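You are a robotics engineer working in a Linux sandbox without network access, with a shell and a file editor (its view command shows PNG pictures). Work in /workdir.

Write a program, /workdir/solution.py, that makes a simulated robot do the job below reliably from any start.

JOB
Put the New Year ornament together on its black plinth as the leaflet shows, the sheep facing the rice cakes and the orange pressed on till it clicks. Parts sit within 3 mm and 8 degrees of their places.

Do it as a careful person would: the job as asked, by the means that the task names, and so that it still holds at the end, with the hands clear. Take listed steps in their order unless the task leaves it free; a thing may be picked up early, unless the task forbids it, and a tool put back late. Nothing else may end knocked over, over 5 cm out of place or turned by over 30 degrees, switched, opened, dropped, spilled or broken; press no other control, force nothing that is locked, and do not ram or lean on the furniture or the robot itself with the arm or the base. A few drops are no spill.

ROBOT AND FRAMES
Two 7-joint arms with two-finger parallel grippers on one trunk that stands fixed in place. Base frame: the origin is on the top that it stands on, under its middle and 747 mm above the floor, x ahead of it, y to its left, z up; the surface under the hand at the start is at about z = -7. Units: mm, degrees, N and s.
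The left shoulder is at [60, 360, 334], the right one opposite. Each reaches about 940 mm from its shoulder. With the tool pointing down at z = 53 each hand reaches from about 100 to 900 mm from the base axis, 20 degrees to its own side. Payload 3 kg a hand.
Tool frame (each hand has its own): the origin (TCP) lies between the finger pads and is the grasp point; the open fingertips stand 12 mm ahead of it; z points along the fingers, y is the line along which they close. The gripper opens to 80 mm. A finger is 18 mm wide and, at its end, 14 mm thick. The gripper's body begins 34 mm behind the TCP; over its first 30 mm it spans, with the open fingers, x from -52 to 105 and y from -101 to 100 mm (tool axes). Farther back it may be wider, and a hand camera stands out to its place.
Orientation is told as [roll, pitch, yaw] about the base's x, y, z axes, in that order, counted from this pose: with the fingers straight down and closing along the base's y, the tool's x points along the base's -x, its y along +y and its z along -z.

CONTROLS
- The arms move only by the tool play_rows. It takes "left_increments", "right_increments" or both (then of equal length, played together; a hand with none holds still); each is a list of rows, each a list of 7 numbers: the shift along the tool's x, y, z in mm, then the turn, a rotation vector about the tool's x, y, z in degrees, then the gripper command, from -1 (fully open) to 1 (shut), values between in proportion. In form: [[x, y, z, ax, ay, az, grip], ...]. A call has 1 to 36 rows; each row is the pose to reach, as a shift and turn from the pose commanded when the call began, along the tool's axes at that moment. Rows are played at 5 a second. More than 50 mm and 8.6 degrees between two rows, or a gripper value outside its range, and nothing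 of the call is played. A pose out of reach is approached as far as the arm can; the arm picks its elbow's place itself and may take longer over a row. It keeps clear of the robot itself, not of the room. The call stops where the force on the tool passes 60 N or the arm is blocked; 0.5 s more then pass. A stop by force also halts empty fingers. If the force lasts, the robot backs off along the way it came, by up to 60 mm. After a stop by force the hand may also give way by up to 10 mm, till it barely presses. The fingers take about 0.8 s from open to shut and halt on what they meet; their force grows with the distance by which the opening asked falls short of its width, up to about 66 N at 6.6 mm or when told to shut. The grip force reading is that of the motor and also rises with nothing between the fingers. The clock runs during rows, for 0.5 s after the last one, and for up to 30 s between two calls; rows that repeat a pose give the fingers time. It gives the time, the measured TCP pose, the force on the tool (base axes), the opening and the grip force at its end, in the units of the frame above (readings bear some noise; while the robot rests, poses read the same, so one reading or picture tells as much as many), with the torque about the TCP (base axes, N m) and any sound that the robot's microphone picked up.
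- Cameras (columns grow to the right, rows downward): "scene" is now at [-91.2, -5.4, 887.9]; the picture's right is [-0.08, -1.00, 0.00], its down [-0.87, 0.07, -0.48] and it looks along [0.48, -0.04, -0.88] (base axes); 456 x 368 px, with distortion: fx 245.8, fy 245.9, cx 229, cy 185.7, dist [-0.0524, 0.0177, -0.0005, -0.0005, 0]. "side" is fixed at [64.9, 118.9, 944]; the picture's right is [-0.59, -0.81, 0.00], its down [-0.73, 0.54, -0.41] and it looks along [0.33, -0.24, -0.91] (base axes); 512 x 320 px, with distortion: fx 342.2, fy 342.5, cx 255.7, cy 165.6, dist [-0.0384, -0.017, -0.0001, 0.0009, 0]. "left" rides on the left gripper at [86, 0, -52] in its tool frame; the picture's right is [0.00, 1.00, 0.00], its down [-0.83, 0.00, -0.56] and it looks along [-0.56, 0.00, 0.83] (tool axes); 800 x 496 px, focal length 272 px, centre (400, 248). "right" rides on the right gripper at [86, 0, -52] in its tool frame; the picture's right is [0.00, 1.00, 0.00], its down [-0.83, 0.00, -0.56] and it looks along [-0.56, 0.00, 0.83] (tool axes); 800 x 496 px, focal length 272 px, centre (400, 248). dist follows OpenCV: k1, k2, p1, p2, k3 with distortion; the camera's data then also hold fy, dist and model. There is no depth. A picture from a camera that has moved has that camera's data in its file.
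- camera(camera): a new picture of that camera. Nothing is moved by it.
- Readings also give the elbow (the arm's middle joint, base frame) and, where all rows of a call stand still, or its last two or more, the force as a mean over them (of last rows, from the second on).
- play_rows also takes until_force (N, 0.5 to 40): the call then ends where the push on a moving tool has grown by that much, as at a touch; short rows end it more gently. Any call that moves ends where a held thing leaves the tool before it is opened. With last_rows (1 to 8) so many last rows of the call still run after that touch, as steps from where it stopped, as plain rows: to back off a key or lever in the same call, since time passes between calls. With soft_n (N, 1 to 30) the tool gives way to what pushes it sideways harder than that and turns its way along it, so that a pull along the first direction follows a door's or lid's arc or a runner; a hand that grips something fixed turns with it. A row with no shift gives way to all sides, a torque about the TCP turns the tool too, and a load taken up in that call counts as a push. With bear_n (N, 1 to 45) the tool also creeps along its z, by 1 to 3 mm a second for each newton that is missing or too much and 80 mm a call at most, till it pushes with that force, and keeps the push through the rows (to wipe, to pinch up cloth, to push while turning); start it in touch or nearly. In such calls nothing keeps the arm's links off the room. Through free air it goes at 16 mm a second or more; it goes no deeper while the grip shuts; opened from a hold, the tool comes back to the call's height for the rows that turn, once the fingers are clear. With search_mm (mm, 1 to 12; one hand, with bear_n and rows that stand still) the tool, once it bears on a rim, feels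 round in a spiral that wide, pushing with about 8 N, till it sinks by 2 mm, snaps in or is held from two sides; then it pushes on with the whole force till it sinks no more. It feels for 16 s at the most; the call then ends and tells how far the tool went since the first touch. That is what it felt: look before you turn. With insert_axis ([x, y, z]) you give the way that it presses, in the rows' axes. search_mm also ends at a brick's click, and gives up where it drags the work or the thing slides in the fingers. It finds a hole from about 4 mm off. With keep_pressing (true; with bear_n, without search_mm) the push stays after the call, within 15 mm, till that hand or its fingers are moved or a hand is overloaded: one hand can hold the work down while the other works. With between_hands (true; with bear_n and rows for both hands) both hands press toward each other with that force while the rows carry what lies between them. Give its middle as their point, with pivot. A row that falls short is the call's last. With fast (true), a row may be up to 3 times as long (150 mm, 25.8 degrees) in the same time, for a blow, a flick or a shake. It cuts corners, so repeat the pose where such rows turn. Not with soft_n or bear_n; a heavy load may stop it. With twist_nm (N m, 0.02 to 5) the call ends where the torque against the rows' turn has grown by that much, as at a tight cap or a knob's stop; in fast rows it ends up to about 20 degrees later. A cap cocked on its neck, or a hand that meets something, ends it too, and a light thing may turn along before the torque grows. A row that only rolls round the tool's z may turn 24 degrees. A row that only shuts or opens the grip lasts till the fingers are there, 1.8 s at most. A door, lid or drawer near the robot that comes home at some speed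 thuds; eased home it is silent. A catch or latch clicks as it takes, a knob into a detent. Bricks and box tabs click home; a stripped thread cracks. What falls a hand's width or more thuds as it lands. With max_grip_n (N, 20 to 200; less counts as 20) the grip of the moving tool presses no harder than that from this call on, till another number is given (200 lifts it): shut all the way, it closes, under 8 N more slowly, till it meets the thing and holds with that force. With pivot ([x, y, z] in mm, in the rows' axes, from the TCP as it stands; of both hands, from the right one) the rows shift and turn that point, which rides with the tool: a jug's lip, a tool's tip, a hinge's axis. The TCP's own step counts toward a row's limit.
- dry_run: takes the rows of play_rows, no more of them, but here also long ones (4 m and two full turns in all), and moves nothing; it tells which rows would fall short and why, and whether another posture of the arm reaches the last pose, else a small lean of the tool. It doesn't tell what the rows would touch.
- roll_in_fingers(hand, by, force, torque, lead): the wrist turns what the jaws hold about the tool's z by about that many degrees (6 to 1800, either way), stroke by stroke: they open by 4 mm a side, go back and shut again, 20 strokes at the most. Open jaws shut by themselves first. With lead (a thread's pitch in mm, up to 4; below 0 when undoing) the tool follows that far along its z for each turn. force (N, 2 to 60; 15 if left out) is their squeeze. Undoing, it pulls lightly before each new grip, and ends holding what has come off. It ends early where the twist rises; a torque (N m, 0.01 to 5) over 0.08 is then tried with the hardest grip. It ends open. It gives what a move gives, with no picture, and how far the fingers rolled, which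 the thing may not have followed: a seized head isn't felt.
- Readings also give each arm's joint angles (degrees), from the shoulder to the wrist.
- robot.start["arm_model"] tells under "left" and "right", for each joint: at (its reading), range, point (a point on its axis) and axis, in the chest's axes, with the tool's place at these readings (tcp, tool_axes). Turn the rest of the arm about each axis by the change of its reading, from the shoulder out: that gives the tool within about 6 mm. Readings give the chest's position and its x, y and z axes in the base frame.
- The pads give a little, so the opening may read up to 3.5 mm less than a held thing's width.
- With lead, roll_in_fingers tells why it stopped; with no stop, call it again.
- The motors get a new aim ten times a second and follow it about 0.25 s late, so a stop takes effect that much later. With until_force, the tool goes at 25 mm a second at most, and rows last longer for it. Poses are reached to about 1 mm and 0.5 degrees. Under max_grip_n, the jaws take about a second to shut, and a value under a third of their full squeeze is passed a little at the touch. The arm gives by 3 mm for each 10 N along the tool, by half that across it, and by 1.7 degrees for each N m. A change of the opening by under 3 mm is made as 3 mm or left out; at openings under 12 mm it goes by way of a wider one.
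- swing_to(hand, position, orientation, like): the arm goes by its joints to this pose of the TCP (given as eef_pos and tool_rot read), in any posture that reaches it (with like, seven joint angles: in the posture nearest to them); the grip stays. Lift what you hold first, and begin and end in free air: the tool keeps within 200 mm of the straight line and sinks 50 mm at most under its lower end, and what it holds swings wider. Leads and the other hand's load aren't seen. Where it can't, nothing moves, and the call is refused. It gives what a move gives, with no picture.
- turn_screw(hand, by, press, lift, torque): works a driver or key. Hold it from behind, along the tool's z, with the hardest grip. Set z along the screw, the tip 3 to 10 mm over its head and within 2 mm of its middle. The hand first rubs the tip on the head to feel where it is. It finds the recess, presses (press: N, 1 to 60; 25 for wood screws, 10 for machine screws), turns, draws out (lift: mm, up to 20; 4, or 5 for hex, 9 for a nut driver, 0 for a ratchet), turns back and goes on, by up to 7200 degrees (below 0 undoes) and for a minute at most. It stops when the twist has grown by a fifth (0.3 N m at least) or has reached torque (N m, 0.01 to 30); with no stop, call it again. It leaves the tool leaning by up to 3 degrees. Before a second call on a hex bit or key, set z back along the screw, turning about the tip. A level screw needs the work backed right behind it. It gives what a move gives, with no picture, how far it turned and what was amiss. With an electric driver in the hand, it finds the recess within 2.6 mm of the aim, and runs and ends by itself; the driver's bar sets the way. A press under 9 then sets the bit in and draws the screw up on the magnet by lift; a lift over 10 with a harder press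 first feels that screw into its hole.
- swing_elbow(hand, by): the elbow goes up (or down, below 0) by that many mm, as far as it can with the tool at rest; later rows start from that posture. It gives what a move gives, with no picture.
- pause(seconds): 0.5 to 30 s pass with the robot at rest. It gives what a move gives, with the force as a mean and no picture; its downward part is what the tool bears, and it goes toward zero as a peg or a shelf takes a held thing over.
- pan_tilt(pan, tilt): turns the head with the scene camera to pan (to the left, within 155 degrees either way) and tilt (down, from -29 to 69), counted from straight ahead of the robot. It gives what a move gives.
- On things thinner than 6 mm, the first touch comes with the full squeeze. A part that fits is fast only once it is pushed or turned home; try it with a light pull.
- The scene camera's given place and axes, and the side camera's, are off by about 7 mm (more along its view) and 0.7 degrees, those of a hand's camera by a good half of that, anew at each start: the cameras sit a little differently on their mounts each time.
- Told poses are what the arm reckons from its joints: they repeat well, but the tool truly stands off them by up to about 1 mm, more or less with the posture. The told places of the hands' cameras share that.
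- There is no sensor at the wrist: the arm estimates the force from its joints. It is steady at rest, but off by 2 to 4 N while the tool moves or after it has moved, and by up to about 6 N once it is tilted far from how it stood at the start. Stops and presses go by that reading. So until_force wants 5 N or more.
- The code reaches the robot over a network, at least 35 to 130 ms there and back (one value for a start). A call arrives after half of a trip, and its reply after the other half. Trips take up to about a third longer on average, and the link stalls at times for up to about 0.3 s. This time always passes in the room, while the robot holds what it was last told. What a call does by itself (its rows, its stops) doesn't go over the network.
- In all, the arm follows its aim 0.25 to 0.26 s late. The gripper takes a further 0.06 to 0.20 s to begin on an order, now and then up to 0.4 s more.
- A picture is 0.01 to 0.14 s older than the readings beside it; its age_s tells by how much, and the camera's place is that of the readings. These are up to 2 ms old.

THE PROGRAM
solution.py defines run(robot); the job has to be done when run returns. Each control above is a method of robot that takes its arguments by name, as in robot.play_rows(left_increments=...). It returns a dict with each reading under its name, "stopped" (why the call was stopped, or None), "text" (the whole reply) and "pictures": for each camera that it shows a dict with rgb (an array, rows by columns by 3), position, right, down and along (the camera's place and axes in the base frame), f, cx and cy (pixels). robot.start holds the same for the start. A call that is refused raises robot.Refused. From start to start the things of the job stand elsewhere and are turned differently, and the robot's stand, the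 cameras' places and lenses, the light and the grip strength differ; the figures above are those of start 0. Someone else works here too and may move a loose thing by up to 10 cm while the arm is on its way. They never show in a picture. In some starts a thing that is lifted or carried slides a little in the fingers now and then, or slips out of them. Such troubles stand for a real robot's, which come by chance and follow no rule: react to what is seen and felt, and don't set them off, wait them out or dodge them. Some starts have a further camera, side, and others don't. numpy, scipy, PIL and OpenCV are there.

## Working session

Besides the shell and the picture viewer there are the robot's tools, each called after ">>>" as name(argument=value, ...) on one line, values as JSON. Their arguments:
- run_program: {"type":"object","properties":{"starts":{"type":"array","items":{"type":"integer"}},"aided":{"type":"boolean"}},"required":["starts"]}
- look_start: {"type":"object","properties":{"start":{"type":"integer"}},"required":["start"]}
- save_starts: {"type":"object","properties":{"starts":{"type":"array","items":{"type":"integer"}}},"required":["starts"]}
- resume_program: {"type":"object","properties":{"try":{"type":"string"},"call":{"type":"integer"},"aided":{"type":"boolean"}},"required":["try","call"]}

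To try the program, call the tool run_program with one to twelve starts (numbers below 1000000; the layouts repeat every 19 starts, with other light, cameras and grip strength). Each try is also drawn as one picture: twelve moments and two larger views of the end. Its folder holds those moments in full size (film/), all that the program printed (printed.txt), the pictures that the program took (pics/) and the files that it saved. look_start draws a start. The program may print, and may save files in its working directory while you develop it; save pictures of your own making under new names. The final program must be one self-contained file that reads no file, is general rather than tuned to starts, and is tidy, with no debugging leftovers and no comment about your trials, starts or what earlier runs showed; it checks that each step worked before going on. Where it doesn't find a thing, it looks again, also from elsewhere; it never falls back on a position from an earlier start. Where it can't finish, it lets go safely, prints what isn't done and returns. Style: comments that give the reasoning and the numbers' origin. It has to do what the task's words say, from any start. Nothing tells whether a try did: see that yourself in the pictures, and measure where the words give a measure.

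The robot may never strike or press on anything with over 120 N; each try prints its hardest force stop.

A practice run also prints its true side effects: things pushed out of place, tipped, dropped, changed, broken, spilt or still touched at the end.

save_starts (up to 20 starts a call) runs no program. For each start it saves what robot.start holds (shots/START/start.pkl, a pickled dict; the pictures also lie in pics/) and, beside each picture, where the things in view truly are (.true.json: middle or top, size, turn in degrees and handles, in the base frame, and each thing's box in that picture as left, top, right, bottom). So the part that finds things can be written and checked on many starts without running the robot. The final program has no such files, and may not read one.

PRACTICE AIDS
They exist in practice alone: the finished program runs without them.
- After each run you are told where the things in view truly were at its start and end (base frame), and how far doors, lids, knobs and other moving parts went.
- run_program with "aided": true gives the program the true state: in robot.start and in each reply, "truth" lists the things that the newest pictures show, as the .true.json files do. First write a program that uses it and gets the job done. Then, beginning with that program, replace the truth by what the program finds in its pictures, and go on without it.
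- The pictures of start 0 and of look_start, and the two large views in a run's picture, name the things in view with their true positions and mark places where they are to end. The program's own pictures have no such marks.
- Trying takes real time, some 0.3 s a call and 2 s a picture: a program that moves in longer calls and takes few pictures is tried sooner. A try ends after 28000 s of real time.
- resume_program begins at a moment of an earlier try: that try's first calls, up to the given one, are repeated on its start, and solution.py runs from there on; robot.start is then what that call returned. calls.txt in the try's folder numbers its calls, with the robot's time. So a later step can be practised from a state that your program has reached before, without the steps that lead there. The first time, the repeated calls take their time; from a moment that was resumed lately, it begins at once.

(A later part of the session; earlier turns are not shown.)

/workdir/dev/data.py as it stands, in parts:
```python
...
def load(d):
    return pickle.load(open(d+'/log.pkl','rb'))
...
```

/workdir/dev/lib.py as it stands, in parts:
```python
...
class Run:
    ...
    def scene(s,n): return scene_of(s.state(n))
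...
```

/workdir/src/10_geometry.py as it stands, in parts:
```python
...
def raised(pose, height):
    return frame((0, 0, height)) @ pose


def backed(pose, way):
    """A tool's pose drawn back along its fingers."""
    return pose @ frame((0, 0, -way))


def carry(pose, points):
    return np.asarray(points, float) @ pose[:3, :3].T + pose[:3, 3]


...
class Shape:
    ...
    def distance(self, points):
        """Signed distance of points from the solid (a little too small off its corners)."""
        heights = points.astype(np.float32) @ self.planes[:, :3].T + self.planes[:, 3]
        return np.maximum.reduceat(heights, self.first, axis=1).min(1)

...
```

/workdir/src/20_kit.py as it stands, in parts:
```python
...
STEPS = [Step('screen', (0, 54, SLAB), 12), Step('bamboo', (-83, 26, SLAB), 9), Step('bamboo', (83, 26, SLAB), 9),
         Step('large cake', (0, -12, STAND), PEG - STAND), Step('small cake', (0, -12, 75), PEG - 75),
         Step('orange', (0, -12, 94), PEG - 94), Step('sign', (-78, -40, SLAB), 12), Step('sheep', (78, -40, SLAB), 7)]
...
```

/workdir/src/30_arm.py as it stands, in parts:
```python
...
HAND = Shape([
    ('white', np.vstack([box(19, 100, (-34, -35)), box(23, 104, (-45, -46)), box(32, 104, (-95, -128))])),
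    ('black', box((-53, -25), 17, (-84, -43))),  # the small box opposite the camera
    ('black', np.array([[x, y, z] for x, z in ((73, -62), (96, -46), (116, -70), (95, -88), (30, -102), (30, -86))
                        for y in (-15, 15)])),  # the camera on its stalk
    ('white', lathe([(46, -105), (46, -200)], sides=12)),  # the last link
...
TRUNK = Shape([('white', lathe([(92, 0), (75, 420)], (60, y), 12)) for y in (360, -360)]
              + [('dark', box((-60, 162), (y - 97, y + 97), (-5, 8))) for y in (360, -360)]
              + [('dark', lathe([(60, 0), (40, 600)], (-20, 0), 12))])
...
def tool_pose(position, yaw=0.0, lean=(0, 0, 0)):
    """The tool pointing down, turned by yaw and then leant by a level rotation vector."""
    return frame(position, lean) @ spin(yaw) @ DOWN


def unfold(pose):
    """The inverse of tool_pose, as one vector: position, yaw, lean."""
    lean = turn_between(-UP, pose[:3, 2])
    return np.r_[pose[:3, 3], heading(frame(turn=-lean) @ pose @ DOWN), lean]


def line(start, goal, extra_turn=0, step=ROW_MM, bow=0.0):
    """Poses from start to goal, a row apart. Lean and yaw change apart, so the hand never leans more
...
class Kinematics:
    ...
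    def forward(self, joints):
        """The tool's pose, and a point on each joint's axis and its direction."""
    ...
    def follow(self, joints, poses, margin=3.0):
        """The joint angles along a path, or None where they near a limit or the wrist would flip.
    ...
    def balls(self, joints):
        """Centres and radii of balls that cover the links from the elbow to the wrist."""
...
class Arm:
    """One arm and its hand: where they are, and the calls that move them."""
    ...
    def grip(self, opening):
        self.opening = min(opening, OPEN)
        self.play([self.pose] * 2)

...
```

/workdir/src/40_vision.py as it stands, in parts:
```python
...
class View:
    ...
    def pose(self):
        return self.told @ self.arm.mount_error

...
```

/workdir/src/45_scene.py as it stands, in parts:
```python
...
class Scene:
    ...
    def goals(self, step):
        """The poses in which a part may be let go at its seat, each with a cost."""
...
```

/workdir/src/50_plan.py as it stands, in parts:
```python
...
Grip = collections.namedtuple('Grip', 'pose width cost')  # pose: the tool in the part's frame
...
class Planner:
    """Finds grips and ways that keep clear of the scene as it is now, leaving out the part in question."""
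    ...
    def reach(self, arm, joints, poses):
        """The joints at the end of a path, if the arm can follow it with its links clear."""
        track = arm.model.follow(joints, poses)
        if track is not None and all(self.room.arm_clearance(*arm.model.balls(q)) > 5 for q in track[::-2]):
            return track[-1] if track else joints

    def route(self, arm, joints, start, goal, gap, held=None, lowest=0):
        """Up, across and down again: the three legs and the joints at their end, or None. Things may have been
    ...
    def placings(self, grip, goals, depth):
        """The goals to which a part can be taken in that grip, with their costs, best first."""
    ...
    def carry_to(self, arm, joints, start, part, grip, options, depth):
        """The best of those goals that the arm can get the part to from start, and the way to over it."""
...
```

```bash
cd /workdir && cat src/60_job.py
```

```text
# ---------------------------------------------------------------- the job

HIGH = 365.0  # a swing that begins this high stays over the leaflet
BLIND = 185.0  # and at this height the hand is over any part, seen or not
PARKED = 50.0  # the bearing, to its own side, of an arm that waits
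ENTERED = 3.5  # a part that is this far below a socket's rim is past its chamfer
TRIES = 12  # looks, detours and tries for one step


class Job:
    def __init__(self, robot):
        self.robot, self.scene = robot, Scene()
        self.arms = [Arm(robot, side) for side in SIDE]
        self.busy = None  # the arm that is over the table
        self.tried = []  # the hands' poses at the grips that were tried in this step
        self.unsure = False  # whether something has gone wrong since the last look round
        self.clicked = False

    # ---- getting about

    def rise(self, arm):
        """Take the hand up from among the things, and upright if there is room for that."""
        if arm.pose[2, 3] < HIGH - 10:
            planner, goal = Planner(self.scene), raised(arm.pose, HIGH - arm.pose[2, 3])
            out = goal[:2, 3] - arm.shoulder[:2]
            upright = tool_pose((*(arm.shoulder[:2] + out / norm(out) * np.clip(norm(out), 380, 600)), HIGH), unfold(goal)[3])
            way = planner.route(arm, arm.joints, arm.pose, upright, arm.gap, arm.held, BLIND)
            arm.travel(*way[0]) if way else arm.move(goal)

    def park(self):
        if self.busy:
            self.rise(self.busy)
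            self.busy.swing(self.busy.posture(PARKED * SIDE[self.busy.side]))
            self.busy = None

    def employ(self, arm, joints):
        """Bring that arm over the table, with the other out of its way."""
        self.rise(arm) if self.busy is arm else self.park()
        self.busy = arm
        arm.swing(joints)

    def reachable(self, arm, poses):
        """The robot's own word on whether the arm gets along a path without meeting itself."""
        rows = arm.rows(poses[::-(len(poses) // 36 + 1)][::-1])
        return not poses or 'would fall short' not in self.robot.dry_run(**rows)['text']

    def approach(self, arm, legs):
        """Follow a route, making sure before the way down that nothing there has been moved."""
        arm.travel(*legs[:2])
        for thing in self.recheck([arm.look()]):
            raise Trouble(f'the {thing.name} has been moved')
        arm.travel(legs[2])

    # ---- looking

    def look_at(self, arm, target, distance, yaw=0.0, pitch=34.0):
        """A picture of the target, or None where the arm can't get there. At this pitch the camera looks straight down."""
        pose = spin(yaw) @ frame(turn=(0, pitch, 0)) @ DOWN
        pose[:3, 3] = np.array((*target[:2], self.scene.table + 20)) - pose[:3, :3] @ (CAMERA + distance * SIGHT)
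        planner = Planner(self.scene)
        way = self.busy is arm and planner.route(arm, arm.joints, arm.pose, pose, OPEN, arm.held, BLIND)
        if not way and not arm.held:
            self.employ(arm, arm.posture(-10 * SIDE[arm.side]))
            way = planner.route(arm, arm.joints, arm.pose, pose, OPEN, None, BLIND)
        if way and self.reachable(arm, sum(way[0], [])):
            arm.travel(way[0][0])
            arm.opening = arm.opening if arm.held else OPEN
            arm.travel(*way[0][1:])
            return arm.look()

    def sweep(self, arm, places, distance):
        """Pictures from over these places, which are told for the left arm and mirrored for the right."""
        views = [self.look_at(arm, (x, y * SIDE[arm.side]), distance) for x, y in places]
        return [view for view in views if view]

    def handiest(self, place):
        return min(self.arms, key=lambda arm: stretch_cost(arm, tool_pose((*place[:2], 200))) - 0.3 * (arm is self.busy))

    def calibrate(self, arm, views):
        """Measure the plinth from several sides, which also gives the kit's size, the table's height and how
        this hand's camera sits. Gives the pictures and the plinth, with the kit's size in its pose."""
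        scene = self.scene
        score, plinth = scene.find('plinth', scene.chart(views, ((340, 0), (240, 340)), 4))
        scene.plinth = plinth
        for turn, pitch, distance in (0, 34, 270), (-85, 0, 230), (0, 0, 230), (85, 0, 230):
            views = views + [self.look_at(arm, plinth.middle, distance, turn - 45 * SIDE[arm.side], pitch)]
        views = [view for view in views if view]
        plinth = Thing('plinth', Shape(MODELS['plinth']), plinth.pose @ np.diag([scene.scale] * 3 + [1]))
        slack, tries = (10, 10, 6, 0.1, 0.1, 5), []
        for depth in 0, -6, 6:  # the camera's place along its view is the least sure
            arm.mount_error = frame((0, 0, depth))
            rough = fit(plinth, views[:-3], slack, (8, 6, 4, 3, 2, 2), calibrate=0.02)
            fine = fit(rough, views, slack, (14, 10, 7, 5, 3, 2, 2, 1.5), calibrate=0.02)
            tries.append((min(support(fine, [view])[0] for view in views[-4:]), fine, arm.mount_error))
            if tries[-1][0] > 0.4:
                break
        score, plinth, arm.mount_error = max(tries, key=lambda t: t[0])
        if score < DOUBTED or len(views) < 4:
            raise Trouble('the plinth is not where it was first seen')
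        return views, plinth

    def survey(self):
        """Find the leaflet, the plinth and the parts."""
        scene, measured, overview = self.scene, [], []
        for arm in self.arms:
            arm.move(raised(arm.pose, max(0, HIGH - arm.pose[2, 3])))
        for arm in self.arms:
            arm.swing(arm.posture(PARKED * SIDE[arm.side]))
        for arm in self.arms:
            for attempt in range(4):
                arm.mount_error = np.eye(4)
                views = self.sweep(arm, [(370 - 30 * attempt, 200), (370 - 30 * attempt, -30)], 400)
                scene.leaflet = scene.leaflet or scene.find('leaflet', scene.chart(views, ((450, 0), (350, 450)), 6), (-150, -30))[1]
                try:
                    measured.append(self.calibrate(arm, views))
                    break
                except Trouble:
                    if attempt == 3:
                        raise
            overview += self.sweep(arm, [(340, 30), (400, 200), (400, 380)], 300)
        # Both hands have to agree on the kit's size and on the table.
        scene.resize(np.mean([norm(plinth.pose[:3, 0]) for _, plinth in measured]))
        scene.table = np.mean([plinth.pose[2, 3] for _, plinth in measured])
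        for views, plinth in measured:
            plinth = Thing('plinth', scene.shapes['plinth'], frame((*plinth.pose[:2, 3], scene.table)) @ spin(heading(plinth.pose)))
            pose = fit(plinth, views, (3, 3, 0.01, 0.1, 0.1, 2), (3, 2, 1.5), pivot=frame(plinth.pose[:3, 3]), calibrate=1e-6).pose
            scene.plinth = plinth.at(frame((*pose[:2, 3], scene.table)) @ spin(heading(pose)))
        scene.leaflet = scene.settle(scene.grounded(scene.leaflet), overview, [])[1]
        scene.find_missing(overview)
        if scene.missing():
            self.search_table(0)

    def search_table(self, attempt):
        """Look all over the table for missing parts, from other places at each attempt."""
        places = [(x + 25 * (attempt % 3), y + 40 * (attempt % 4)) for x, y in ((260, -20), (400, 0), (440, 180), (400, 380))]
        views = [view for arm in sorted(self.arms, key=lambda arm: arm is not self.busy) for view in self.sweep(arm, places, 280)]
        self.recheck(views)
        self.scene.find_missing(views, on_plinth=attempt % 2)

    def look_round(self):
        """After a mishap: see what has changed round the hand, and find again what is missing there."""
        scene, arm = self.scene, self.busy or self.arms[0]
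        near = arm.pose[:2, 3]
        attitude = (unfold(arm.pose)[3], 10) if arm.held else (0, 34)  # what is held isn't swung about
        arm = arm if arm.held else self.handiest(near)
        views = [self.look_at(arm, near + shift, 300, *attitude) for shift in ((0, 60), (0, -60), (-50, 0))]
        views = [view for view in views if view]
        self.recheck(views)
        for on_plinth in False, True:
            if views and scene.missing() and not arm.held:
                scene.find_missing(views, (near, (230, 230)), on_plinth)
        self.unsure = bool(arm.held) and len(scene.missing()) > 1  # that has to wait till the hand is empty

    def recheck(self, views):
        """Follow the plinth if it has been moved, and forget what the pictures show to be gone from its place."""
        scene, gone = self.scene, []
        for thing in [scene.plinth] + scene.trays + scene.loose:
            others = scene.others(thing)
            seeing = [view for view in views if view.shows(view.project(thing.middle), 15) and norm(view.pose[:3, 3] - thing.middle) < 400]
            score, shown = support(thing, seeing, others)
            if shown > 60 and score < DOUBTED and scene.settle(thing, seeing, others, 4)[0] < DOUBTED:
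                gone.append(thing)
        if scene.plinth in gone:
            score, plinth = scene.find('plinth', scene.chart(views, (scene.plinth.middle[:2], (240, 240)), 4))
            if score > FOUND:
                scene.move_plinth(plinth.pose)
        scene.trays = [tray for tray in scene.trays if tray not in gone]
        scene.loose = [part for part in scene.loose if part not in gone]
        return gone

    def watch_held(self, arm, view):
        """Measure how the part sits in the fingers; it may have slid down between the pads, or turned there."""
        others, view.held = self.scene.others(), []
        score, seen = best_fit([arm.held.at(arm.pose @ arm.taken)], [view], (0.8, 0.7, 0.7, 0.7, 1, 1.5), 5, others, arm.pose)
        down = -arm.pose[2, :3] * (1, 0, 1)
        slides = [arm.held.at(arm.pose @ frame(down * way, (0, turn, 0)) @ arm.taken)
                  for way in (0, 4, 8, 13) for turn in (0, -10, 10, -22, 22)]
        slid_score, slid = best_fit(slides, [view], (3, 0.7, 3, 1, 6, 2), 8, others, arm.pose)
        if slid_score > max(score + 0.05, FOUND):
            score, seen, arm.taken = slid_score, slid, inv(arm.pose) @ slid.pose
        arm.held, view.held = seen.at(inv(arm.pose) @ seen.pose), [seen]
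        return score

    def watch_plinth(self, view, step):
        """Measure the plinth, which is light and may have been nudged. The fit may tilt it a little to take up
        the camera's errors, so it is levelled again about the place where the step's part enters."""
        scene = self.scene
        plinth, others = scene.grounded(scene.plinth), scene.others(scene.plinth)
        fits = [scene.settle(plinth, [view], others, 4)]
        if fits[0][0] < 0.5:
            fits += [scene.settle(plinth.at(frame(carry(spin(a), (8, 0, 0))) @ plinth.pose), [view], others) for a in range(0, 360, 60)]
        score, plinth = max(fits, key=lambda found: found[0])
        if score > FOUND:
            entry = (step.seat + step.depth * UP) * scene.scale
            scene.move_plinth(frame(carry(plinth.pose, entry)) @ spin(heading(plinth.pose)) @ frame(-entry))
        return score

    def sits(self, step, view):
        """Whether the picture shows that step's part well within the job's 3 mm and 8 degrees of its seat."""
        scene, part = self.scene, self.scene.placed[step]
        self.watch_plinth(view, step)
        guesses = [part.at(part.pose @ frame(turn=(lean, 0, 0))) for lean in ((0, -3, 3) if step.name in RACKS else [0])]
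        score, seen = best_fit(guesses, [view], (0.7, 0.7, 2, 3, 3, 6), 5, scene.others(part), part.pose)
        error = inv(part.pose) @ seen.pose
        turn = angle_between(error[:3, 2], UP) if step.name in ROUND else norm(turn_of(error))
        return score > FOUND and norm(error[:3, 3]) < 2.4 and turn < 6

    def front_view(self, turn):
        """A picture of the ornament, taken that many degrees round from its front."""
        plinth = self.scene.plinth
        return self.look_at(self.handiest(plinth.middle), plinth.middle, 250, heading(plinth.pose) + 90 + turn, 0)

    def verify(self, step, views):
        """Make sure that a part sits in its place, looking from other sides while that is in doubt.
        If it doesn't, it counts as loose again: on its socket's rim, or somewhere yet to be found."""
        scene, views = self.scene, list(views)
        if any(self.sits(step, view) for view in views):
            return
        for view in filter(None, map(self.front_view, (0, 60, -60))):
            self.recheck([view])
            views.append(view)
            if self.sits(step, view):
                return
        part = scene.placed.pop(step)
        guesses = [part.at(part.pose @ frame((0, 0, height), turn)) for height in np.arange(0, step.depth + 4, 6)
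                   for turn in ((0, 0, 0), (15, 0, 0), (-15, 0, 0), (0, 15, 0), (0, -15, 0))]
        score, seen = best_fit(guesses, views[-3:], (4, 4, 4, 8, 8, 12), 8, scene.others())
        if score > FOUND:
            scene.loose.append(seen)
        raise Trouble(f'the {step.name} does not sit in its place')

    # ---- handling

    def take(self, part, pick):
        """Grip a part and lift it."""
        scene, arm, grip = self.scene, pick.arm, pick.grip
        self.employ(arm, pick.joints)
        planner, tool = Planner(scene, part), part.pose @ grip.pose
        self.tried.append((arm, tool))
        arm.opening = min(grip.width + SPARE, OPEN)
        way = planner.route(arm, arm.joints, arm.pose, backed(tool, HOVER), arm.opening)
        if not way or not self.reachable(arm, sum(way[0], []) + [tool]):
            raise Trouble(f'the {arm.side} arm cannot get to the {part.name} that way')
        self.approach(arm, way[0])
        scene.loose.remove(part)  # whatever goes wrong from here on, it has to be found anew
        score, seen = scene.settle(part, [arm.look()], scene.others(), 4)
        if score < FOUND or norm(seen.middle - part.middle) > 8:
            raise Trouble(f'the {part.name} is not where it was')
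        tool = seen.pose @ grip.pose
        arm.move(backed(tool, 30), 20)
        if arm.feel(tool, step=3) < 3:
            arm.grip(0)
        if arm.opening or abs(arm.gap + 1.5 - grip.width) > 3.5:  # the pads give by up to 3 mm
            self.let_go(arm)
            raise Trouble(f'the fingers did not get round the {part.name}')
        # The pads centre the part and square it; what the hand is off in their plane remains.
        error = inv(arm.pose) @ tool
        arm.taken = frame(error[:3, 3] * (1, 0, 1), turn_of(error) * (0, 1, 0)) @ inv(grip.pose)
        arm.held = part.at(arm.taken)
        arm.move(planner.lifted(arm.pose, part), 8)
        self.watch_held(arm, arm.look())

    def let_go(self, arm):
        arm.held = None
        arm.grip(arm.opening or arm.gap + 1 + RELEASE)
        arm.move(backed(arm.pose, HOVER), 15)

    def bring(self, arm, goals, depth):
        """Carry the held part to over one of the goals; gives that goal, or None if there is no way in this grip."""
        planner, grip = Planner(self.scene), Grip(inv(arm.held.pose), arm.gap + 1, 0)
        found = planner.carry_to(arm, arm.joints, arm.pose, arm.held, grip, planner.placings(grip, goals, depth), depth)
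        if found and self.reachable(arm, sum(found[1], [])):
            self.approach(arm, found[1])
            return found[0]

    def aim(self, arm, step, goal):
        """Line the held part up just over its socket, with both in one picture so that the camera's errors
        cancel. Gives the tool's pose with the part seated, or None if the way has to be planned anew."""
        scene = self.scene
        offset, planned = inv(scene.seat(step)) @ goal, goal @ inv(arm.held.pose)
        for height in 6, 2:
            view = arm.look()
            self.watch_held(arm, view)
            if self.watch_plinth(view, step) < DOUBTED:
                raise Trouble('the plinth is not where it was')
            tool = scene.seat(step) @ offset @ inv(arm.held.pose)
            way, turn = apart(tool, planned)
            if way > 8 or turn > 4:
                return None
            arm.place(raised(tool, step.depth * scene.scale + height))
        return tool

    def lower(self, arm, tool, depth, width):
        """Let the held part down into a socket that deep, searching that wide if it meets the rim; True if it went in."""
        def short():
            return arm.pose[2, 3] - tool[2, 3]

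        arm.feel(raised(tool, -3))
        if short() > depth - ENTERED:
            arm.search(width)
        if 2 < short() < depth - ENTERED:  # it is in, but rubs
            arm.feel(raised(arm.pose, -short() - 3), 18)
        return short() < depth - ENTERED

    def press(self, arm):
        """Push till the orange clicks, which takes up to 42 N; the stop comes some 8 N late."""
        for force in 22, 40:
            if not arm.clicked:
                arm.feel(raised(arm.pose, -20), force)

    def press_from_above(self, arm, step):
        """An orange that slid in the fingers before it clicked is pushed on with the shut fingertips."""
        arm.grip(0)
        tip = (np.clip(-40 * arm.pose[2, 0], -9, 9), 0, 12)  # their lowest edge
        top = raised(self.scene.seat(step), self.scene.shapes[step.name].corners[:, 2].max())[:3, 3]
        tool = frame(top - carry(arm.pose, tip)) @ arm.pose
        arm.move(raised(tool, 30), 15)
        arm.feel(raised(tool, -3))
        self.press(arm)
        arm.move(raised(tool, HOVER), 15)

    def insert(self, arm, step):
        """Put the held part into its socket or on the peg and let go; or set it down if that fails in this grip."""
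        scene, depth = self.scene, step.depth * self.scene.scale
        arm.clicked = False
        for attempt in range(4):
            goal = self.bring(arm, scene.goals(step), depth)
            if goal is None:
                break
            tool = self.aim(arm, step, goal)
            if tool is not None and self.lower(arm, tool, depth, 3 + attempt):
                if step.name == 'orange':
                    self.press(arm)
                scene.placed[step] = arm.held.at(scene.seat(step))
                self.let_go(arm)
                self.verify(step, [arm.look()]) if step.name != 'orange' or arm.clicked else self.press_from_above(arm, step)
                self.clicked |= step.name == 'orange' and arm.clicked
                return
        self.put_down(arm, scene.seat(step))

    def put_down(self, arm, seat, goals=None):
        """Set the held part down on a tray, at one of the goals or else in any way that this grip allows."""
        scene, depth = self.scene, RACK_DEPTH * self.scene.scale
        for goals in [goals] if goals else Planner(scene).waypoints(arm.held.at(arm.pose @ arm.held.pose), seat):
            goal = self.bring(arm, goals, depth)
            if goal is not None:
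                self.watch_held(arm, arm.look())
                tool = goal @ inv(arm.held.pose)
                arm.place(raised(tool, depth + 3))
                if self.lower(arm, tool, depth, 4):
                    scene.loose.append(arm.held.at(goal))
                    return self.let_go(arm)
        raise Trouble(f'there is no place to set the {arm.held.name} down')

    # ---- the steps

    def advance(self, step, attempt):
        """Do the next thing that a step needs: find its part, make it fit to be taken, or put it in."""
        scene, arm, seat = self.scene, self.busy, self.scene.seat(step)
        if arm and arm.held:
            return self.insert(arm, step) if arm.held.name == step.name else self.put_down(arm, seat)
        parts = [part for part in scene.loose if part.name == step.name]
        for part in parts:
            pick = Planner(scene, part).pick(self.arms, part, scene.goals(step), step.depth * scene.scale, self.tried)
            if pick:
                self.take(part, pick)
                return self.insert(pick.arm, step)
        for part in parts:
            detour = Planner(scene, part).detour(self.arms, part, seat, self.tried)
            if detour:
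                part, pick, goals = detour
                self.take(part, pick)
                return self.put_down(pick.arm, seat, goals)
        scene.loose = [part for part in scene.loose if part not in parts]  # they may have been seen wrongly
        self.search_table(attempt)

    def do(self, step):
        """One step of the leaflet, taken up again from how things are after any mishap."""
        self.tried = []
        for attempt in range(TRIES):
            try:
                if self.unsure:
                    self.look_round()
                self.advance(step, attempt)
            except (Trouble, self.robot.Refused) as trouble:
                print(f'{step.name}: {trouble}')
                self.unsure = True
            if step in self.scene.placed:
                return
        raise Trouble(f'the {step.name} could not be put in its place')

    def inspect(self):
        """See that no later step has upset an earlier one. The clicked orange holds the cakes."""
        views = [view for view in map(self.front_view, (35, -35)) if view]
        self.recheck(views)
        for step in STEPS:
            if step.name not in ROUND:
                try:
                    self.verify(step, views)
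                except Trouble as trouble:
                    print(trouble)
                    self.unsure = True

    def assemble(self):
        self.survey()
        for _ in range(3):
            for step in STEPS:
                if step not in self.scene.placed:
                    self.do(step)
            self.inspect()
            if len(self.scene.placed) == len(STEPS):
                return

    def finish(self):
        """Leave with empty hands, clear of the work."""
        arm = self.busy
        try:
            if arm and arm.held:
                self.put_down(arm, self.scene.plinth.pose)
        except Trouble:
            if arm.held:
                arm.feel(raised(arm.pose, self.scene.table - arm.pose[2, 3]))
                self.let_go(arm)
        self.park()


def run(robot):
    job = Job(robot)
    for stage in job.assemble, job.finish:
        try:
            stage()
        except (Trouble, robot.Refused) as trouble:
            print('Stopped:', trouble)
    left = [step.name for step in STEPS if step not in job.scene.placed]
    if left:
        print('Not in place:', ', '.join(left))
    elif not job.clicked:
        print('All parts are in place, but the orange was not heard to click.')
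    else:
        print('The ornament is together.')
```

```bash
cd /workdir && cat dev/lib.py dev/trace.py dev/show.py; cat /tmp/p.py; ls runs shots | head -80
```

```text
import sys,glob,time,pickle; sys.path.insert(0,'/workdir/dev')
for _f in sorted(glob.glob('/workdir/src/*.py')): exec(compile(open(_f).read(),_f,'exec'))
np.set_printoptions(precision=2,suppress=True,linewidth=170)
from types import SimpleNamespace as NS
class FakeArm:
    def __init__(s,side): s.side=side; s.mount_error=np.eye(4); s.held=None
def mkview(l,arm):
    arm.pose,arm.gap=l['pose'],l['gap']; v=View(l['pic'],arm); v.tag=l.get('tag'); return v
vec=lambda M:np.r_[M[:3,3],turn_of(M)]
def oldsets():
    CAL,PL,_=pickle.load(open('/workdir/dev/cal.pkl','rb')); out=[]
    FN={'screen':'goldscreen','bamboo':'bamboodecoration','large cake':'largecake','small cake':'smallcake','orange':'woodenorange','sign':'greetingsign','sheep':'claysheep'}
    for d,cal in CAL:
        log,truth=pickle.load(open(f'/workdir/{d}/log.pkl','rb')); arms={s:FakeArm(s) for s in SIDE}
        for s in SIDE: arms[s].mount_error=cal[s]@frame(turn=(-.5/272*57.3,0,0))
        pl=[p for p in PL if p[0]==d][0]
        things=[('plinth',pl[1])]+[(n,P) for n,f in FN.items() for dd,P,s in pickle.load(open(f'/workdir/dev/fit_{f}.pkl','rb'))[1] if dd==d]
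        out.append(NS(d=d,views=[mkview(l,arms[l['side']]) for l in log[1:]],truth=truth,scale=pl[2],table=pl[1][2,3],things=things,arms=arms))
    return out
def draw(view,things,sc=3,pad=15,full=False,others=()):
    px=np.vstack([view.project(Edges(t,view,1,others,1.5).points) for t in things]+[view.project(things[0].middle)[None]])
    lo=np.clip(px.min(0)-pad,0,(780,480)).astype(int); hi=np.maximum(px.max(0)+pad,lo+10).astype(int)
    if full: lo,hi=np.array([0,0]),np.array([800,496])
    im=view.rgb[lo[1]:hi[1],lo[0]:hi[0]]; im=np.clip(im*min(2,240/np.percentile(im,99)),0,255).astype('u1')
    im=cv2.resize(im,None,fx=sc,fy=sc,interpolation=cv2.INTER_CUBIC)
    for p in (px-lo+.5)*sc-.5: cv2.circle(im,tuple(np.round(p).astype(int).tolist()),0 if sc<5 else 1,(0,255,255),-1)
    return np.ascontiguousarray(im[::-1,::-1])
def sheet(ims,out,width=1600):
    rows=[];cur=[];w=0
    for im in ims:
        if cur and w+im.shape[1]>width: rows.append(cur);cur=[];w=0
        cur.append(im);w+=im.shape[1]
    rows.append(cur); W=max(sum(i.shape[1] for i in r) for r in rows)
    S=np.zeros((sum(max(i.shape[0] for i in r) for r in rows),W,3),'u1');y=0
    for r in rows:
        x=0
        for i in r: S[y:y+i.shape[0],x:x+i.shape[1]]=i;x+=i.shape[1]
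        y+=max(i.shape[0] for i in r)
    cv2.imwrite(out,S[...,::-1])
TN={'gold screen':'screen','bamboo decoration':'bamboo','large rice cake':'large cake','small rice cake':'small cake','wooden orange':'orange','greeting sign':'sign','clay sheep':'sheep','ornament plinth':'plinth','ornament leaflet':'leaflet','rice cake board':'sign tray','gold screen board':'screen tray'}
def truth_of(S):
    import json
    out={}
    for f in glob.glob(f'/workdir/shots/{S}/pics/*.true.json'):
        for t in json.load(open(f))['things']: out[(t['name'],tuple(t['centre']))]=t
    return list(out.values())
def true_scene(truth):
    sc=Scene(); pl=[t for t in truth if t['name']=='ornament plinth'][0]
    sc.table=pl['foot_top_z'][0]; sc.resize(pl['size'][0]/220)
    for t in truth:
        n=TN.get(t['name'])
        if not n: continue
        th=sc.new(n,(0,t['tilt'],0) if n=='orange' else (t['tilt'],0,0))
        P=spin(t['yaw'])@th.pose; P[:2,3]=0; m=carry(P,th.shape.middle) if n!='leaflet' else np.zeros(3)
        P[:2,3]=np.array(t['centre'][:2])-m[:2]; P[2,3]+=t['foot_top_z'][0]-sc.table if n!='leaflet' else 0
        if n=='leaflet': P[2,3]=sc.table
        th.pose=P
        if n=='plinth': sc.plinth=th
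        elif n=='leaflet': sc.leaflet=th
        elif 'tray' in n: sc.trays.append(th)
        else: sc.loose.append(th)
    return sc
def scene_of(st):
    sc=Scene(); sc.table=st['table']; sc.resize(st['scale']); T=lambda d:d and Thing(d[0],sc.shapes[d[0]],d[1].copy())
    sc.leaflet,sc.plinth=T(st['leaflet']),T(st['plinth']); sc.trays,sc.loose,pl=[[*map(T,st[k])] for k in ('trays','loose','placed')]; sc.placed=dict(zip(st.get('steps') and [STEPS[k] for k in st['steps']] or STEPS,pl))
    return sc
class Run:
    def __init__(s,d):
        s.recs,s.end=pickle.load(open(f'/workdir/runs/{d}/views.pkl','rb')); s.arms={k:FakeArm(k) for k in SIDE}
        for k in SIDE: s.arms[k].mount_error=s.end['mounts'][k]
    def view(s,n):
        r=s.recs[n]; v=mkview({**r,'pic':{**r['pic'],'rgb':cv2.imdecode(r['pic']['rgb'],1)}},s.arms[r['side']]); v.n=n; return v
    def state(s,n): return s.recs[n]['state'] if n<len(s.recs) else s.end
    def scene(s,n): return scene_of(s.state(n))
    def held(s,n,sc,after=True):
        r=s.recs[n]; h=s.state(n+1)['held'][r['side']][0] if after else None
        h=h or r['held']
        return h and Thing(h[0],sc.shapes[h[0]],r['pose']@h[1])


# ================= development tracing (not part of the final program)
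import pickle, time, traceback, os
np.set_printoptions(precision=2, suppress=True, linewidth=200)
_log = open('trace.txt', 'w'); _views = []; _snaps = []; _n = [0]; _t0 = time.process_time(); _depth = [0]
def _p(*a): print('%4d %4.0f' % (_n[0], time.process_time() - _t0), '  ' * _depth[0], *a, file=_log, flush=True)
def _vec(M): return np.r_[M[:3, 3], turn_of(M)]
def _show(x):
    if isinstance(x, Thing): return '%s%s' % (x.name, _vec(x.pose).round(1))
    if isinstance(x, Arm): return x.side
    if isinstance(x, View): return 'view%d' % x.n
    if isinstance(x, Pick): return 'Pick(%s %s grip%s w%.1f)' % (x.arm.side, x.joints.round(), unfold(x.grip.pose).round(1), x.grip.width)
    if isinstance(x, Step): return x.name
    if isinstance(x, np.ndarray): return str((unfold(x) if x.shape == (4, 4) else x).round(1))
    if isinstance(x, (list, tuple)): return '[%d]' % len(x) if len(x) > 5 else '(' + ', '.join(map(_show, x)) + ')'
    if isinstance(x, (float, np.floating)): return '%.2f' % x
    return str(x)[:60] if not isinstance(x, Map) else 'map'
def _wrap(cls, name, enter=False, after=None):
    f = getattr(cls, name, None)
    if f is None: return
    def g(self, *a, **k):
        if enter: _p('>', name, *map(_show, a))
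        _depth[0] += enter
        try: r = f(self, *a, **k)
        except Trouble as e:
            _p('!', name, e); raise
        finally: _depth[0] -= enter
        if not enter or r is not None or after: _p('<' if enter else '=', name, *([] if enter else map(_show, a[:2])), '->', _show(r), after(self, *a) if after else '')
        return r
    setattr(cls, name, g)
class _Robot:
    def __init__(s, r): s.r = r; s.start = r.start; s.Refused = r.Refused
    def __getattr__(s, name):
        def g(**k):
            o = getattr(s.r, name)(**k); _n[0] += 1
            opts = {a: b for a, b in k.items() if 'increments' not in a and a != 'insert_axis'}
            if name == 'play_rows':
                side = 'left' if 'left_increments' in k else 'right'; rows = k[side + '_increments']
                extra = [l for l in o['text'].split('\n') if l and not l.startswith(('time_s', 'left_', 'right_', 'chest', 'head', 'left joints', 'right joints', 'stopped'))]
                if opts or o['stopped'] or len(rows) <= 2 and not np.any(np.round(rows[-1][:6], 3)) or extra:
                    _p('play', side[0], len(rows), np.round(rows[-1], 1), opts, '| pos', o[side + '_eef_pos'], 'F', o[side + '_force'], 'gap', o[side + '_finger_gap'], o[side + '_grip_force'], '|', (o['stopped'] or '').split('): ')[-1][:45], extra or '')
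            elif name == 'dry_run' and 'every row' not in o['text']: _p('dry', o['text'][:200])
            return o
        return g
_init = View.__init__
def _vinit(self, picture, arm):
    _init(self, picture, arm); self.n = len(_views)
    _views.append(dict(side=arm.side, pose=arm.pose.copy(), gap=arm.gap, call=_n[0], held=arm.held and (arm.held.name, arm.held.pose), state=_state(),
                       pic={**picture, 'rgb': cv2.imencode('.png', picture['rgb'])[1]}))
View.__init__ = _vinit
_job = [None]
def _state():
    j = _job[0]; sc = j.scene; d = lambda t: t and (t.name, t.pose.copy())
    return dict(table=sc.table, scale=sc.scale, leaflet=d(sc.leaflet), plinth=d(sc.plinth), trays=[*map(d, sc.trays)], loose=[*map(d, sc.loose)],
                placed=[*map(d, sc.placed.values())], steps=[STEPS.index(k) for k in sc.placed], mounts={a.side: a.mount_error.copy() for a in j.arms}, busy=j.busy and j.busy.side,
                held={a.side: (d(a.held), a.opening) for a in j.arms})
_jinit = Job.__init__
def _ji(self, robot): _jinit(self, robot); _job[0] = self
Job.__init__ = _ji
_wrap(Job, 'survey', True, lambda j: 'scale %.3f table %.1f ' % (j.scene.scale, j.scene.table) + ' '.join(_show(t) for t in j.scene.others()))
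_wrap(Job, 'calibrate', True, lambda j, arm, v: _vec(arm.mount_error))
for _name in 'do', 'take', 'insert', 'search_table', 'look_round', 'press', 'press_from_above', 'put_down', 'lower', 'inspect', 'verify', 'aim', 'finish': _wrap(Job, _name, True)
_wrap(Job, 'recheck'); _wrap(Job, 'bring'); _wrap(Job, 'sits'); _wrap(Job, 'look_at')
_wrap(Job, 'watch_held', after=lambda j, arm, *a: arm.held and unfold(inv(arm.held.pose)))
_wrap(Job, 'watch_plinth', after=lambda j, *a: _show(j.scene.plinth))
_wrap(Scene, 'find'); _wrap(Planner, 'pick'); _wrap(Planner, 'detour'); _wrap(Arm, 'feel')
_settle = Scene.settle
def _st(self, thing, views, others, *a, **k):
    r = _settle(self, thing, views, others, *a, **k)
    if sys._getframe(1).f_code.co_name in ('take', 'insert', 'find_missing', 'seated'): _p('settle', thing.name, _show(views), '%.2f' % r[0], _vec(inv(thing.pose) @ r[1].pose))
    return r
import sys
Scene.settle = _st
_bf = best_fit
def best_fit(guesses, views, *a, **k):
    r = _bf(guesses, views, *a, **k); who = sys._getframe(1).f_code.co_name
    if who in ('sits', 'verify', 'watch_held'):
        g = guesses[0].pose; ref = views[0].tool if who == 'watch_held' else g
        _p('  fit', who, r[1].name, len(guesses), '%.2f' % r[0], _vec(inv(ref) @ r[1].pose @ inv(g) @ ref).round(1))
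    return r
_run = run
def run(robot):
    try: (globals().get('dev_run') or _run)(_Robot(robot))
    except Exception: _p(traceback.format_exc()); print(traceback.format_exc()[-600:])
    finally: pickle.dump((_views, _job[0] and _state()), open('views.pkl', 'wb'))
# show.py RUN n [n...] : views with the next state's models drawn; n may be like 12:3 (zoom 3 on the held part) or 12f (full, clean)
exec(open('/workdir/dev/lib.py').read())
R=Run(sys.argv[1]); ims=[]
for a in sys.argv[2:]:
    n=int(a.split(':')[0].rstrip('f')); v=R.view(n); sc=R.scene(n+1); h=R.held(n,sc); things=sc.others()+([h] if h else [])
    z=float(a.split(':')[1]) if ':' in a else 1
    im=np.clip(v.rgb*min(2,245/np.percentile(v.rgb,99)),0,255).astype('u1'); im=cv2.resize(im,None,fx=z,fy=z,interpolation=cv2.INTER_CUBIC)
    if 'f' not in a:
        for t in things:
            for p in (v.project(Edges(t,v,1,[o for o in things if o is not t],2).points)+.5)*z-.5: cv2.circle(im,tuple(np.round(p).astype(int).tolist()),0 if z<3 else 1,(0,255,255),-1)
    if z>1:
        c=(v.project(h.middle if h else carry(v.tool,(0,0,60)))*z).astype(int); w=260; c=np.clip(c,w,(im.shape[1]-w,im.shape[0]-w)); im=im[c[1]-w:c[1]+w,c[0]-w:c[0]+w]
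    im=np.ascontiguousarray(im[::-1,::-1]); cv2.putText(im,str(n),(5,20),0,.7,(255,255,0),2); ims.append(im)
sheet(ims,'/workdir/v/a.png')
exec(open('/workdir/dev/lib.py').read())
for S in map(int,sys.argv[1:]):
    tr=truth_of(S)
    if not tr: continue
    st=pickle.load(open(f'shots/{S}/start.pkl','rb')); arms=[Arm(NS(start=st),s) for s in SIDE]
    sc=true_scene(tr); out=[]; t0=time.time()
    for step in STEPS:
        goal=sc.seat(step)
        for attempt in range(4):
            c=[t for t in sc.loose if t.name==step.name]
            if not c: out.append(step.name+'?'); break
            part=c[0]; P=Planner(sc,part); pk=P.pick(arms,part,sc.goals(step),step.depth*sc.scale)
            if pk:
                u=unfold(pk.grip.pose); g=P.placings(pk.grip,sc.goals(step),step.depth*sc.scale)
                l=lambda T:round(angle_between(T[:3,2],-UP))
                out.append(f'{step.name[:3]} {pk.arm.side[0]}'+(f' {l(part.pose@pk.grip.pose)}/{l(g[0][1]@pk.grip.pose)}' if norm(u[4:])>1 or step.name=='sheep' else '')+(f' z{u[2]:.0f} tip{angle_between(g[0][1][:3,2],UP):.0f} c{g[0][0]:.1f}' if step.name=='sheep' else ''))
                sc.loose.remove(part); break
            d=P.detour(arms,part,goal,())
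            if not d: out.append(step.name.upper()+' NONE'); sc.loose.remove(part); break
            o,pk,goals=d; g=Planner(sc,o).placings(pk.grip,goals,17); o.pose=g[0][1]; out.append(f'[{o.name[:3]}->{o.middle.round()} {o.pose[2,2]:.1f}]')
        sc.placed[step]=Thing(step.name,sc.shapes[step.name],goal)
    print(S,'; '.join(out),round(time.time()-t0),flush=True)
runs:
002_start1
003_start0
005_start0
006_start0
007_start1
007_start10
007_start13
007_start15
007_start16
007_start2
007_start3
007_start4
007_start6
007_start8
008_start0
009_start0
010_start0
010_start3

shots:
0
1
10
1000
1001
1002
11
12
13
14
15
16
17
18
19
2
20
21
22
26
3
30
33
36
38
39
4
40
45
5
50001
50002
58
59
6
7
777777
8
9
```

```bash
cd /workdir && cut -c1-230 runs/010_start3/trace.txt | head -90; ls runs/010_start3; cat runs/010_start3/calls.txt | sed -n 1,20p
```

```text
   0    0  > survey
   8    0    = look_at left (370, 200) -> view0 
  11    0    = look_at left (370, -30) -> view1 
  11    1    = find leaflet map -> (0.90, leaflet[522.7 -66.9  -9.    0.3  -0.  -86.3]) 
  11    1    > calibrate left (view0, view1)
  11    5      = find plinth map -> (0.44, plinth[ 269.4  -54.6   -6.2    0.3   -0.1 -150.3]) 
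  14    5      = look_at left [269.2 -54.6  43.9] -> view2 
  18    5      = look_at left [269.2 -54.6  43.9] -> view3 
  23    5      = look_at left [269.2 -54.6  43.9] -> view4 
  28    6      = look_at left [269.2 -54.6  43.9] -> view5 
  28    7    < calibrate -> ([6], plinth[ 265.1  -60.3   -5.7    0.2   -0.1 -150.4]) [-1.04 -1.59 -3.31  0.11 -0.38 -0.07]
  32    7    = look_at left (340, 30) -> view6 
  35    7    = look_at left (400, 200) -> view7 
  38    7    = look_at left (400, 380) -> view8 
  44    8    = look_at right (370, -200) -> view9 
  47    8    = look_at right (370, 30) -> view10 
  47    8    > calibrate right (view9, view10)
  47   12      = find plinth map -> (0.31, plinth[ 266.3  -56.2   -5.8    0.2    0.  -150.8]) 
  50   12      = look_at right [266.1 -56.3  44.3] -> view11 
  54   12      = look_at right [266.1 -56.3  44.3] -> view12 
  59   12      = look_at right [266.1 -56.3  44.3] -> view13 
  64   12      = look_at right [266.1 -56.3  44.3] -> view14 
  64   14    < calibrate -> ([6], plinth[ 264.4  -60.4   -6.8    0.1   -0.  -150.2]) [ 0.1   0.51 -6.71 -0.12 -0.54 -0.2 ]
  69   14    = look_at right (340, -30) -> view15 
  72   14    = look_at right (400, -200) -> view16 
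  75   14    = look_at right (400, -380) -> view17 
  75   17    = find tray map -> (0.61, tray[276.2 232.6  -7.5  -0.2   0.1  94.7]) 
  75   20    = find tray map -> (0.51, tray[ 318.8 -262.7   -7.1   -0.    -0.2   94.7]) 
  75   25    = find bamboo map -> (0.54, bamboo[240.1 125.3  -6.1  -0.    0.1  -5.7]) 
  75   28    = find bamboo map -> (0.33, bamboo[ 299.4 -314.1   -0.7   -0.1    0.   165.9]) 
  75   29    = find large cake map -> (0.70, large cake[236.1 190.5  -0.5  -0.1  -0.2   1. ]) 
  75   29    = find small cake map -> (0.77, small cake[ 267.5 -226.9    0.2    0.    -0.     2.8]) 
  75   30    = find orange map -> (0.65, orange[299.7 130.3  -6.1  -0.1   0.    6.3]) 
  75   33    = find sheep map -> (0.18, sheep[ 329.2 -345.7    3.7   87.7  -19.6  -22.7]) 
  75   33    > search_table 0
  78   34      = look_at right (260, 20) -> view18 
  81   34      = look_at right (400, 0) -> view19 
  83   34      = look_at right (440, -180) -> None 
  86   34      = look_at right (400, -380) -> view20 
  92   34      = look_at left (260, -20) -> view21 
  95   34      = look_at left (400, 0) -> view22 
  97   34      = look_at left (440, 180) -> None 
 100   35      = look_at left (400, 380) -> view23 
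 100   35      = recheck [6] -> () 
 100   40      = find sheep map -> (0.14, sheep[ 341.9 -360.3    9.3  115.5   11.  -122.1]) 
 100   40  < survey -> None scale 0.963 table -6.2 plinth[ 264.4  -60.4   -6.2   -0.    -0.  -150.2] sign tray[275.8 232.7  -7.9  -0.1  -0.3 -85.1] screen tray[ 318.6 -262.5   -7.4    0.2   -0.1  -85. ] sign[326.9 198.3  -0.9  -0.
 100   40  > do screen
 100   40    = pick (left, right) screen[ 383.1 -278.5   -0.7    0.2   -0.1  -85. ] -> Pick(right [ 14. -30.   0. 137.   0.  73.  99.] grip[ 0.  -0.  96.3 -0.  -0.   0.   0. ] w5.8) 
 100   40    > take screen[ 383.1 -278.5   -0.7    0.2   -0.1  -85. ] Pick(right [ 14. -30.   0. 137.   0.  73.  99.] grip[ 0.  -0.  96.3 -0.  -0.   0.   0. ] w5.8)
 106   40      = recheck (view24) -> () 
 107   40      settle screen (view25) 0.73 [ 0.36 -0.59  0.05 -0.18 -0.01  0.05]
 109   40      play r 11 [ 0.5 -0.3 30.8  0.1 -0.2  0.3  0.5] {'until_force': 8.0} | pos [382.9, -279.1, 95.1] F [-0.3, -0.8, 1.2] gap 19.8 0.0 |  
 109   40      = feel [ 382.6 -279.    95.6  -85.     0.     0.    -0. ] -> 0.65 
 110   40      play r 2 [ 0. -0.  0. -0. -0.  0.  1.] {} | pos [382.2, -278.9, 95.1] F [0.7, -1.1, 1.5] gap 5.8 37.2 |  
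 112   40        fit watch_held screen 1 0.37 [-0.1  0.2  0.   0.2 -0.1  0.1]
 112   40        fit watch_held screen 20 0.37 [-1.   0.1  2.6  0.2  1.2  0.4]
 112   40      = watch_held right view26 -> 0.37 [-0.16 -0.25 95.76  0.14  0.17 -0.1   0.  ]
 112   40    > insert right screen
 113   40      dry right hand would fall short: row 13, 14, 15, 16, 17, 18, 19, 20, 21 (row 13: the arm would meet the robot's body; short by 4.0 mm and 128.0 degrees; another posture of the arm reaches the last pose)
 113   40      = bring right ((0, [ 290.2 -105.5   13.    29.8    0.     0.     0. ])) -> None 
 113   40      > put_down right [ 290.2 -105.5   13.    29.8    0.     0.     0. ]
 117   41        = recheck (view27) -> () 
 118   41        = bring right ((0, [ 382.5 -276.2   -1.4  100.8  -24.6  178.1    0. ])) -> [ 382.5 -276.2   -1.4  100.8  -24.6  178.1    0. ] 
 119   41          fit watch_held screen 1 0.35 [0.  0.3 0.2 0.3 0.3 0.4]
 119   41          fit watch_held screen 20 0.41 [-0.3 -0.1 12.6  1.   9.7  0.8]
 119   41        = watch_held right view28 -> 0.41 [ -2.6   -0.18 108.08   0.82   1.03  -9.9    0.  ]
 122   41        > lower right [ 381.8 -273.7  106.7  -84.2   -9.7   -2.1    0. ] 17.33 4
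 123   41          play r 12 [ 3.7 -0.5 22.7 -0.2  0.2 -0.1  1. ] {'until_force': 8.0} | pos [382.2, -273.4, 118.8] F [-0.3, -0.3, 0.5] gap 5.8 37.1 | the force on the tool changed by as much as w 
 123   41          = feel [ 381.8 -273.7  103.7  -84.2   -9.7   -2.1    0. ] -> 15.11 
 124   41          play r 8 [ 2.6 -0.2 14.9  0.  -0.  -0.   1. ] {'until_force': 18} | pos [382.2, -273.3, 118.7] F [0.2, -0.5, 1.5] gap 5.8 36.9 | the force on the tool changed by as much as w 
 124   41          = feel [ 382.2 -273.4  103.7  -84.3   -9.9   -1.9    0. ] 18 -> 15.00 
 124   41        < lower -> True 
 125   41        play r 2 [ 0.   0.   0.   0.  -0.  -0.   0.6] {} | pos [382.1, -273.3, 118.6] F [0.3, -0.1, -0.2] gap 16.7 0.1 |  
 126   41    = pick (left, right) screen[ 382.5 -276.2   -1.4    0.2   -0.1  -85. ] -> Pick(right [ 15. -30.   0. 137.   0.  73. -80.] grip[ -0.    0.   96.3 180.    0.   -0.    0. ] w5.8) 
 126   41    > take screen[ 382.5 -276.2   -1.4    0.2   -0.1  -85. ] Pick(right [ 15. -30.   0. 137.   0.  73. -80.] grip[ -0.    0.   96.3 180.    0.   -0.    0. ] w5.8)
 131   41      = recheck (view29) -> (bamboo[ 299.4 -314.1   -0.7   -0.1    0.   165.9], screen[ 382.5 -276.2   -1.4    0.2   -0.1  -85. ]) 
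 131   41      ! take the bamboo has been moved
 131   41    > look_round
 135   41      = look_at right [ 381.5 -215.4] -> view30 
 138   41      = look_at right [ 381.5 -335.4] -> view31 
 141   42      = look_at right [ 331.5 -275.4] -> view32 
 141   42      = recheck (view30, view31, view32) -> () 
 141   42      settle screen (view30, view31, view32) 0.23 [ 0.79  0.78 -0.36 -0.16 -0.    0.05]
 141   43      = find screen map -> (0.15, screen[ 378.6 -281.5   -4.4   66.2  -60.1  -69.1]) 
 141   45      = find bamboo map -> (0.41, bamboo[ 282.3 -315.3   14.7  121.2   23.7 -123.5]) 
 141   46      = find sheep map -> (0.45, sheep[ 319.9 -366.4   -6.2    0.     0.1   -1.3]) 
 141   46      settle screen (view30, view31, view32) 0.23 [ 0.79  0.78 -0.36 -0.16 -0.    0.05]
 141   48      = find screen map -> (0.10, screen[ 406.2 -241.2   -0.4   -0.    -0.1   95. ]) 
 141   48    > search_table 2
 144   48      = look_at right (310, -60) -> view33 
calls.txt
film
film.png
pics
printed.txt
solution.py
trace.txt
views.pkl
1 1.0 s play_rows
2 2.0 s play_rows
3 4.2 s swing_to
4 6.9 s swing_to
5 9.5 s swing_to
6 9.5 s dry_run
7 11.2 s play_rows
8 11.3 s camera
9 11.3 s dry_run
10 13.2 s play_rows
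11 13.3 s camera
12 18.3 s dry_run
13 20.6 s play_rows
14 20.6 s camera
15 20.8 s dry_run
16 24.3 s play_rows
17 25.1 s play_rows
18 25.1 s camera
19 25.2 s dry_run
20 25.9 s play_rows
```

```bash
cd /workdir && export OMP_NUM_THREADS=1 OPENBLAS_NUM_THREADS=1 && cat > /tmp/a1.py <<'E'
exec(open('/workdir/dev/lib.py').read())
R=Run('010_start3'); st=pickle.load(open('shots/3/start.pkl','rb')); arm=Arm(NS(start=st),'right')
sc=R.scene(26); part=[p for p in R.scene(25).loose if p.name=='screen'][0]
P=Planner(sc); j=np.array([14.,-30,0,137,0,73,99]); grip=Grip(tool_pose((0,0,96.3)),5.8,0); tool=part.pose@grip.pose
w=P.route(arm,j,arm.model.forward(j)[0],backed(tool,70),20); q=P.reach(arm,w[1],line(backed(tool,70),tool)+line(tool,raised(tool,30))); print(q)
g,legs=P.carry_to(arm,q,raised(tool,30),part,grip,P.placings(grip,sc.goals(STEPS[0]),12),12)
poses=sum(legs,[]); tr=arm.model.follow(q,poses); print(len(poses))
for k,(p,t) in enumerate(zip(poses,tr)):
    if k%4==0 or k==len(poses)-1:
        c,r=arm.model.balls(t); print(k,unfold(p)[:4],t.round(),c[0].round(),(TRUNK.distance(c)-r).min().round(), (TRUNK.distance(c)-r).argmin(), TRUNK.distance(carry(p,HAND.corners)).min().round())
print(arm.model.limits)
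E
python /tmp/a1.py
```

```text
Traceback (most recent call last):
  File "/tmp/a1.py", line 3, in <module>
    sc=R.scene(26); part=[p for p in R.scene(25).loose if p.name=='screen'][0]
                         ~~~~~~~~~~~~~~~~~~~~~~~~~~~~~~~~~~~~~~~~~~~~~~~~~~^^^
IndexError: list index out of range
```

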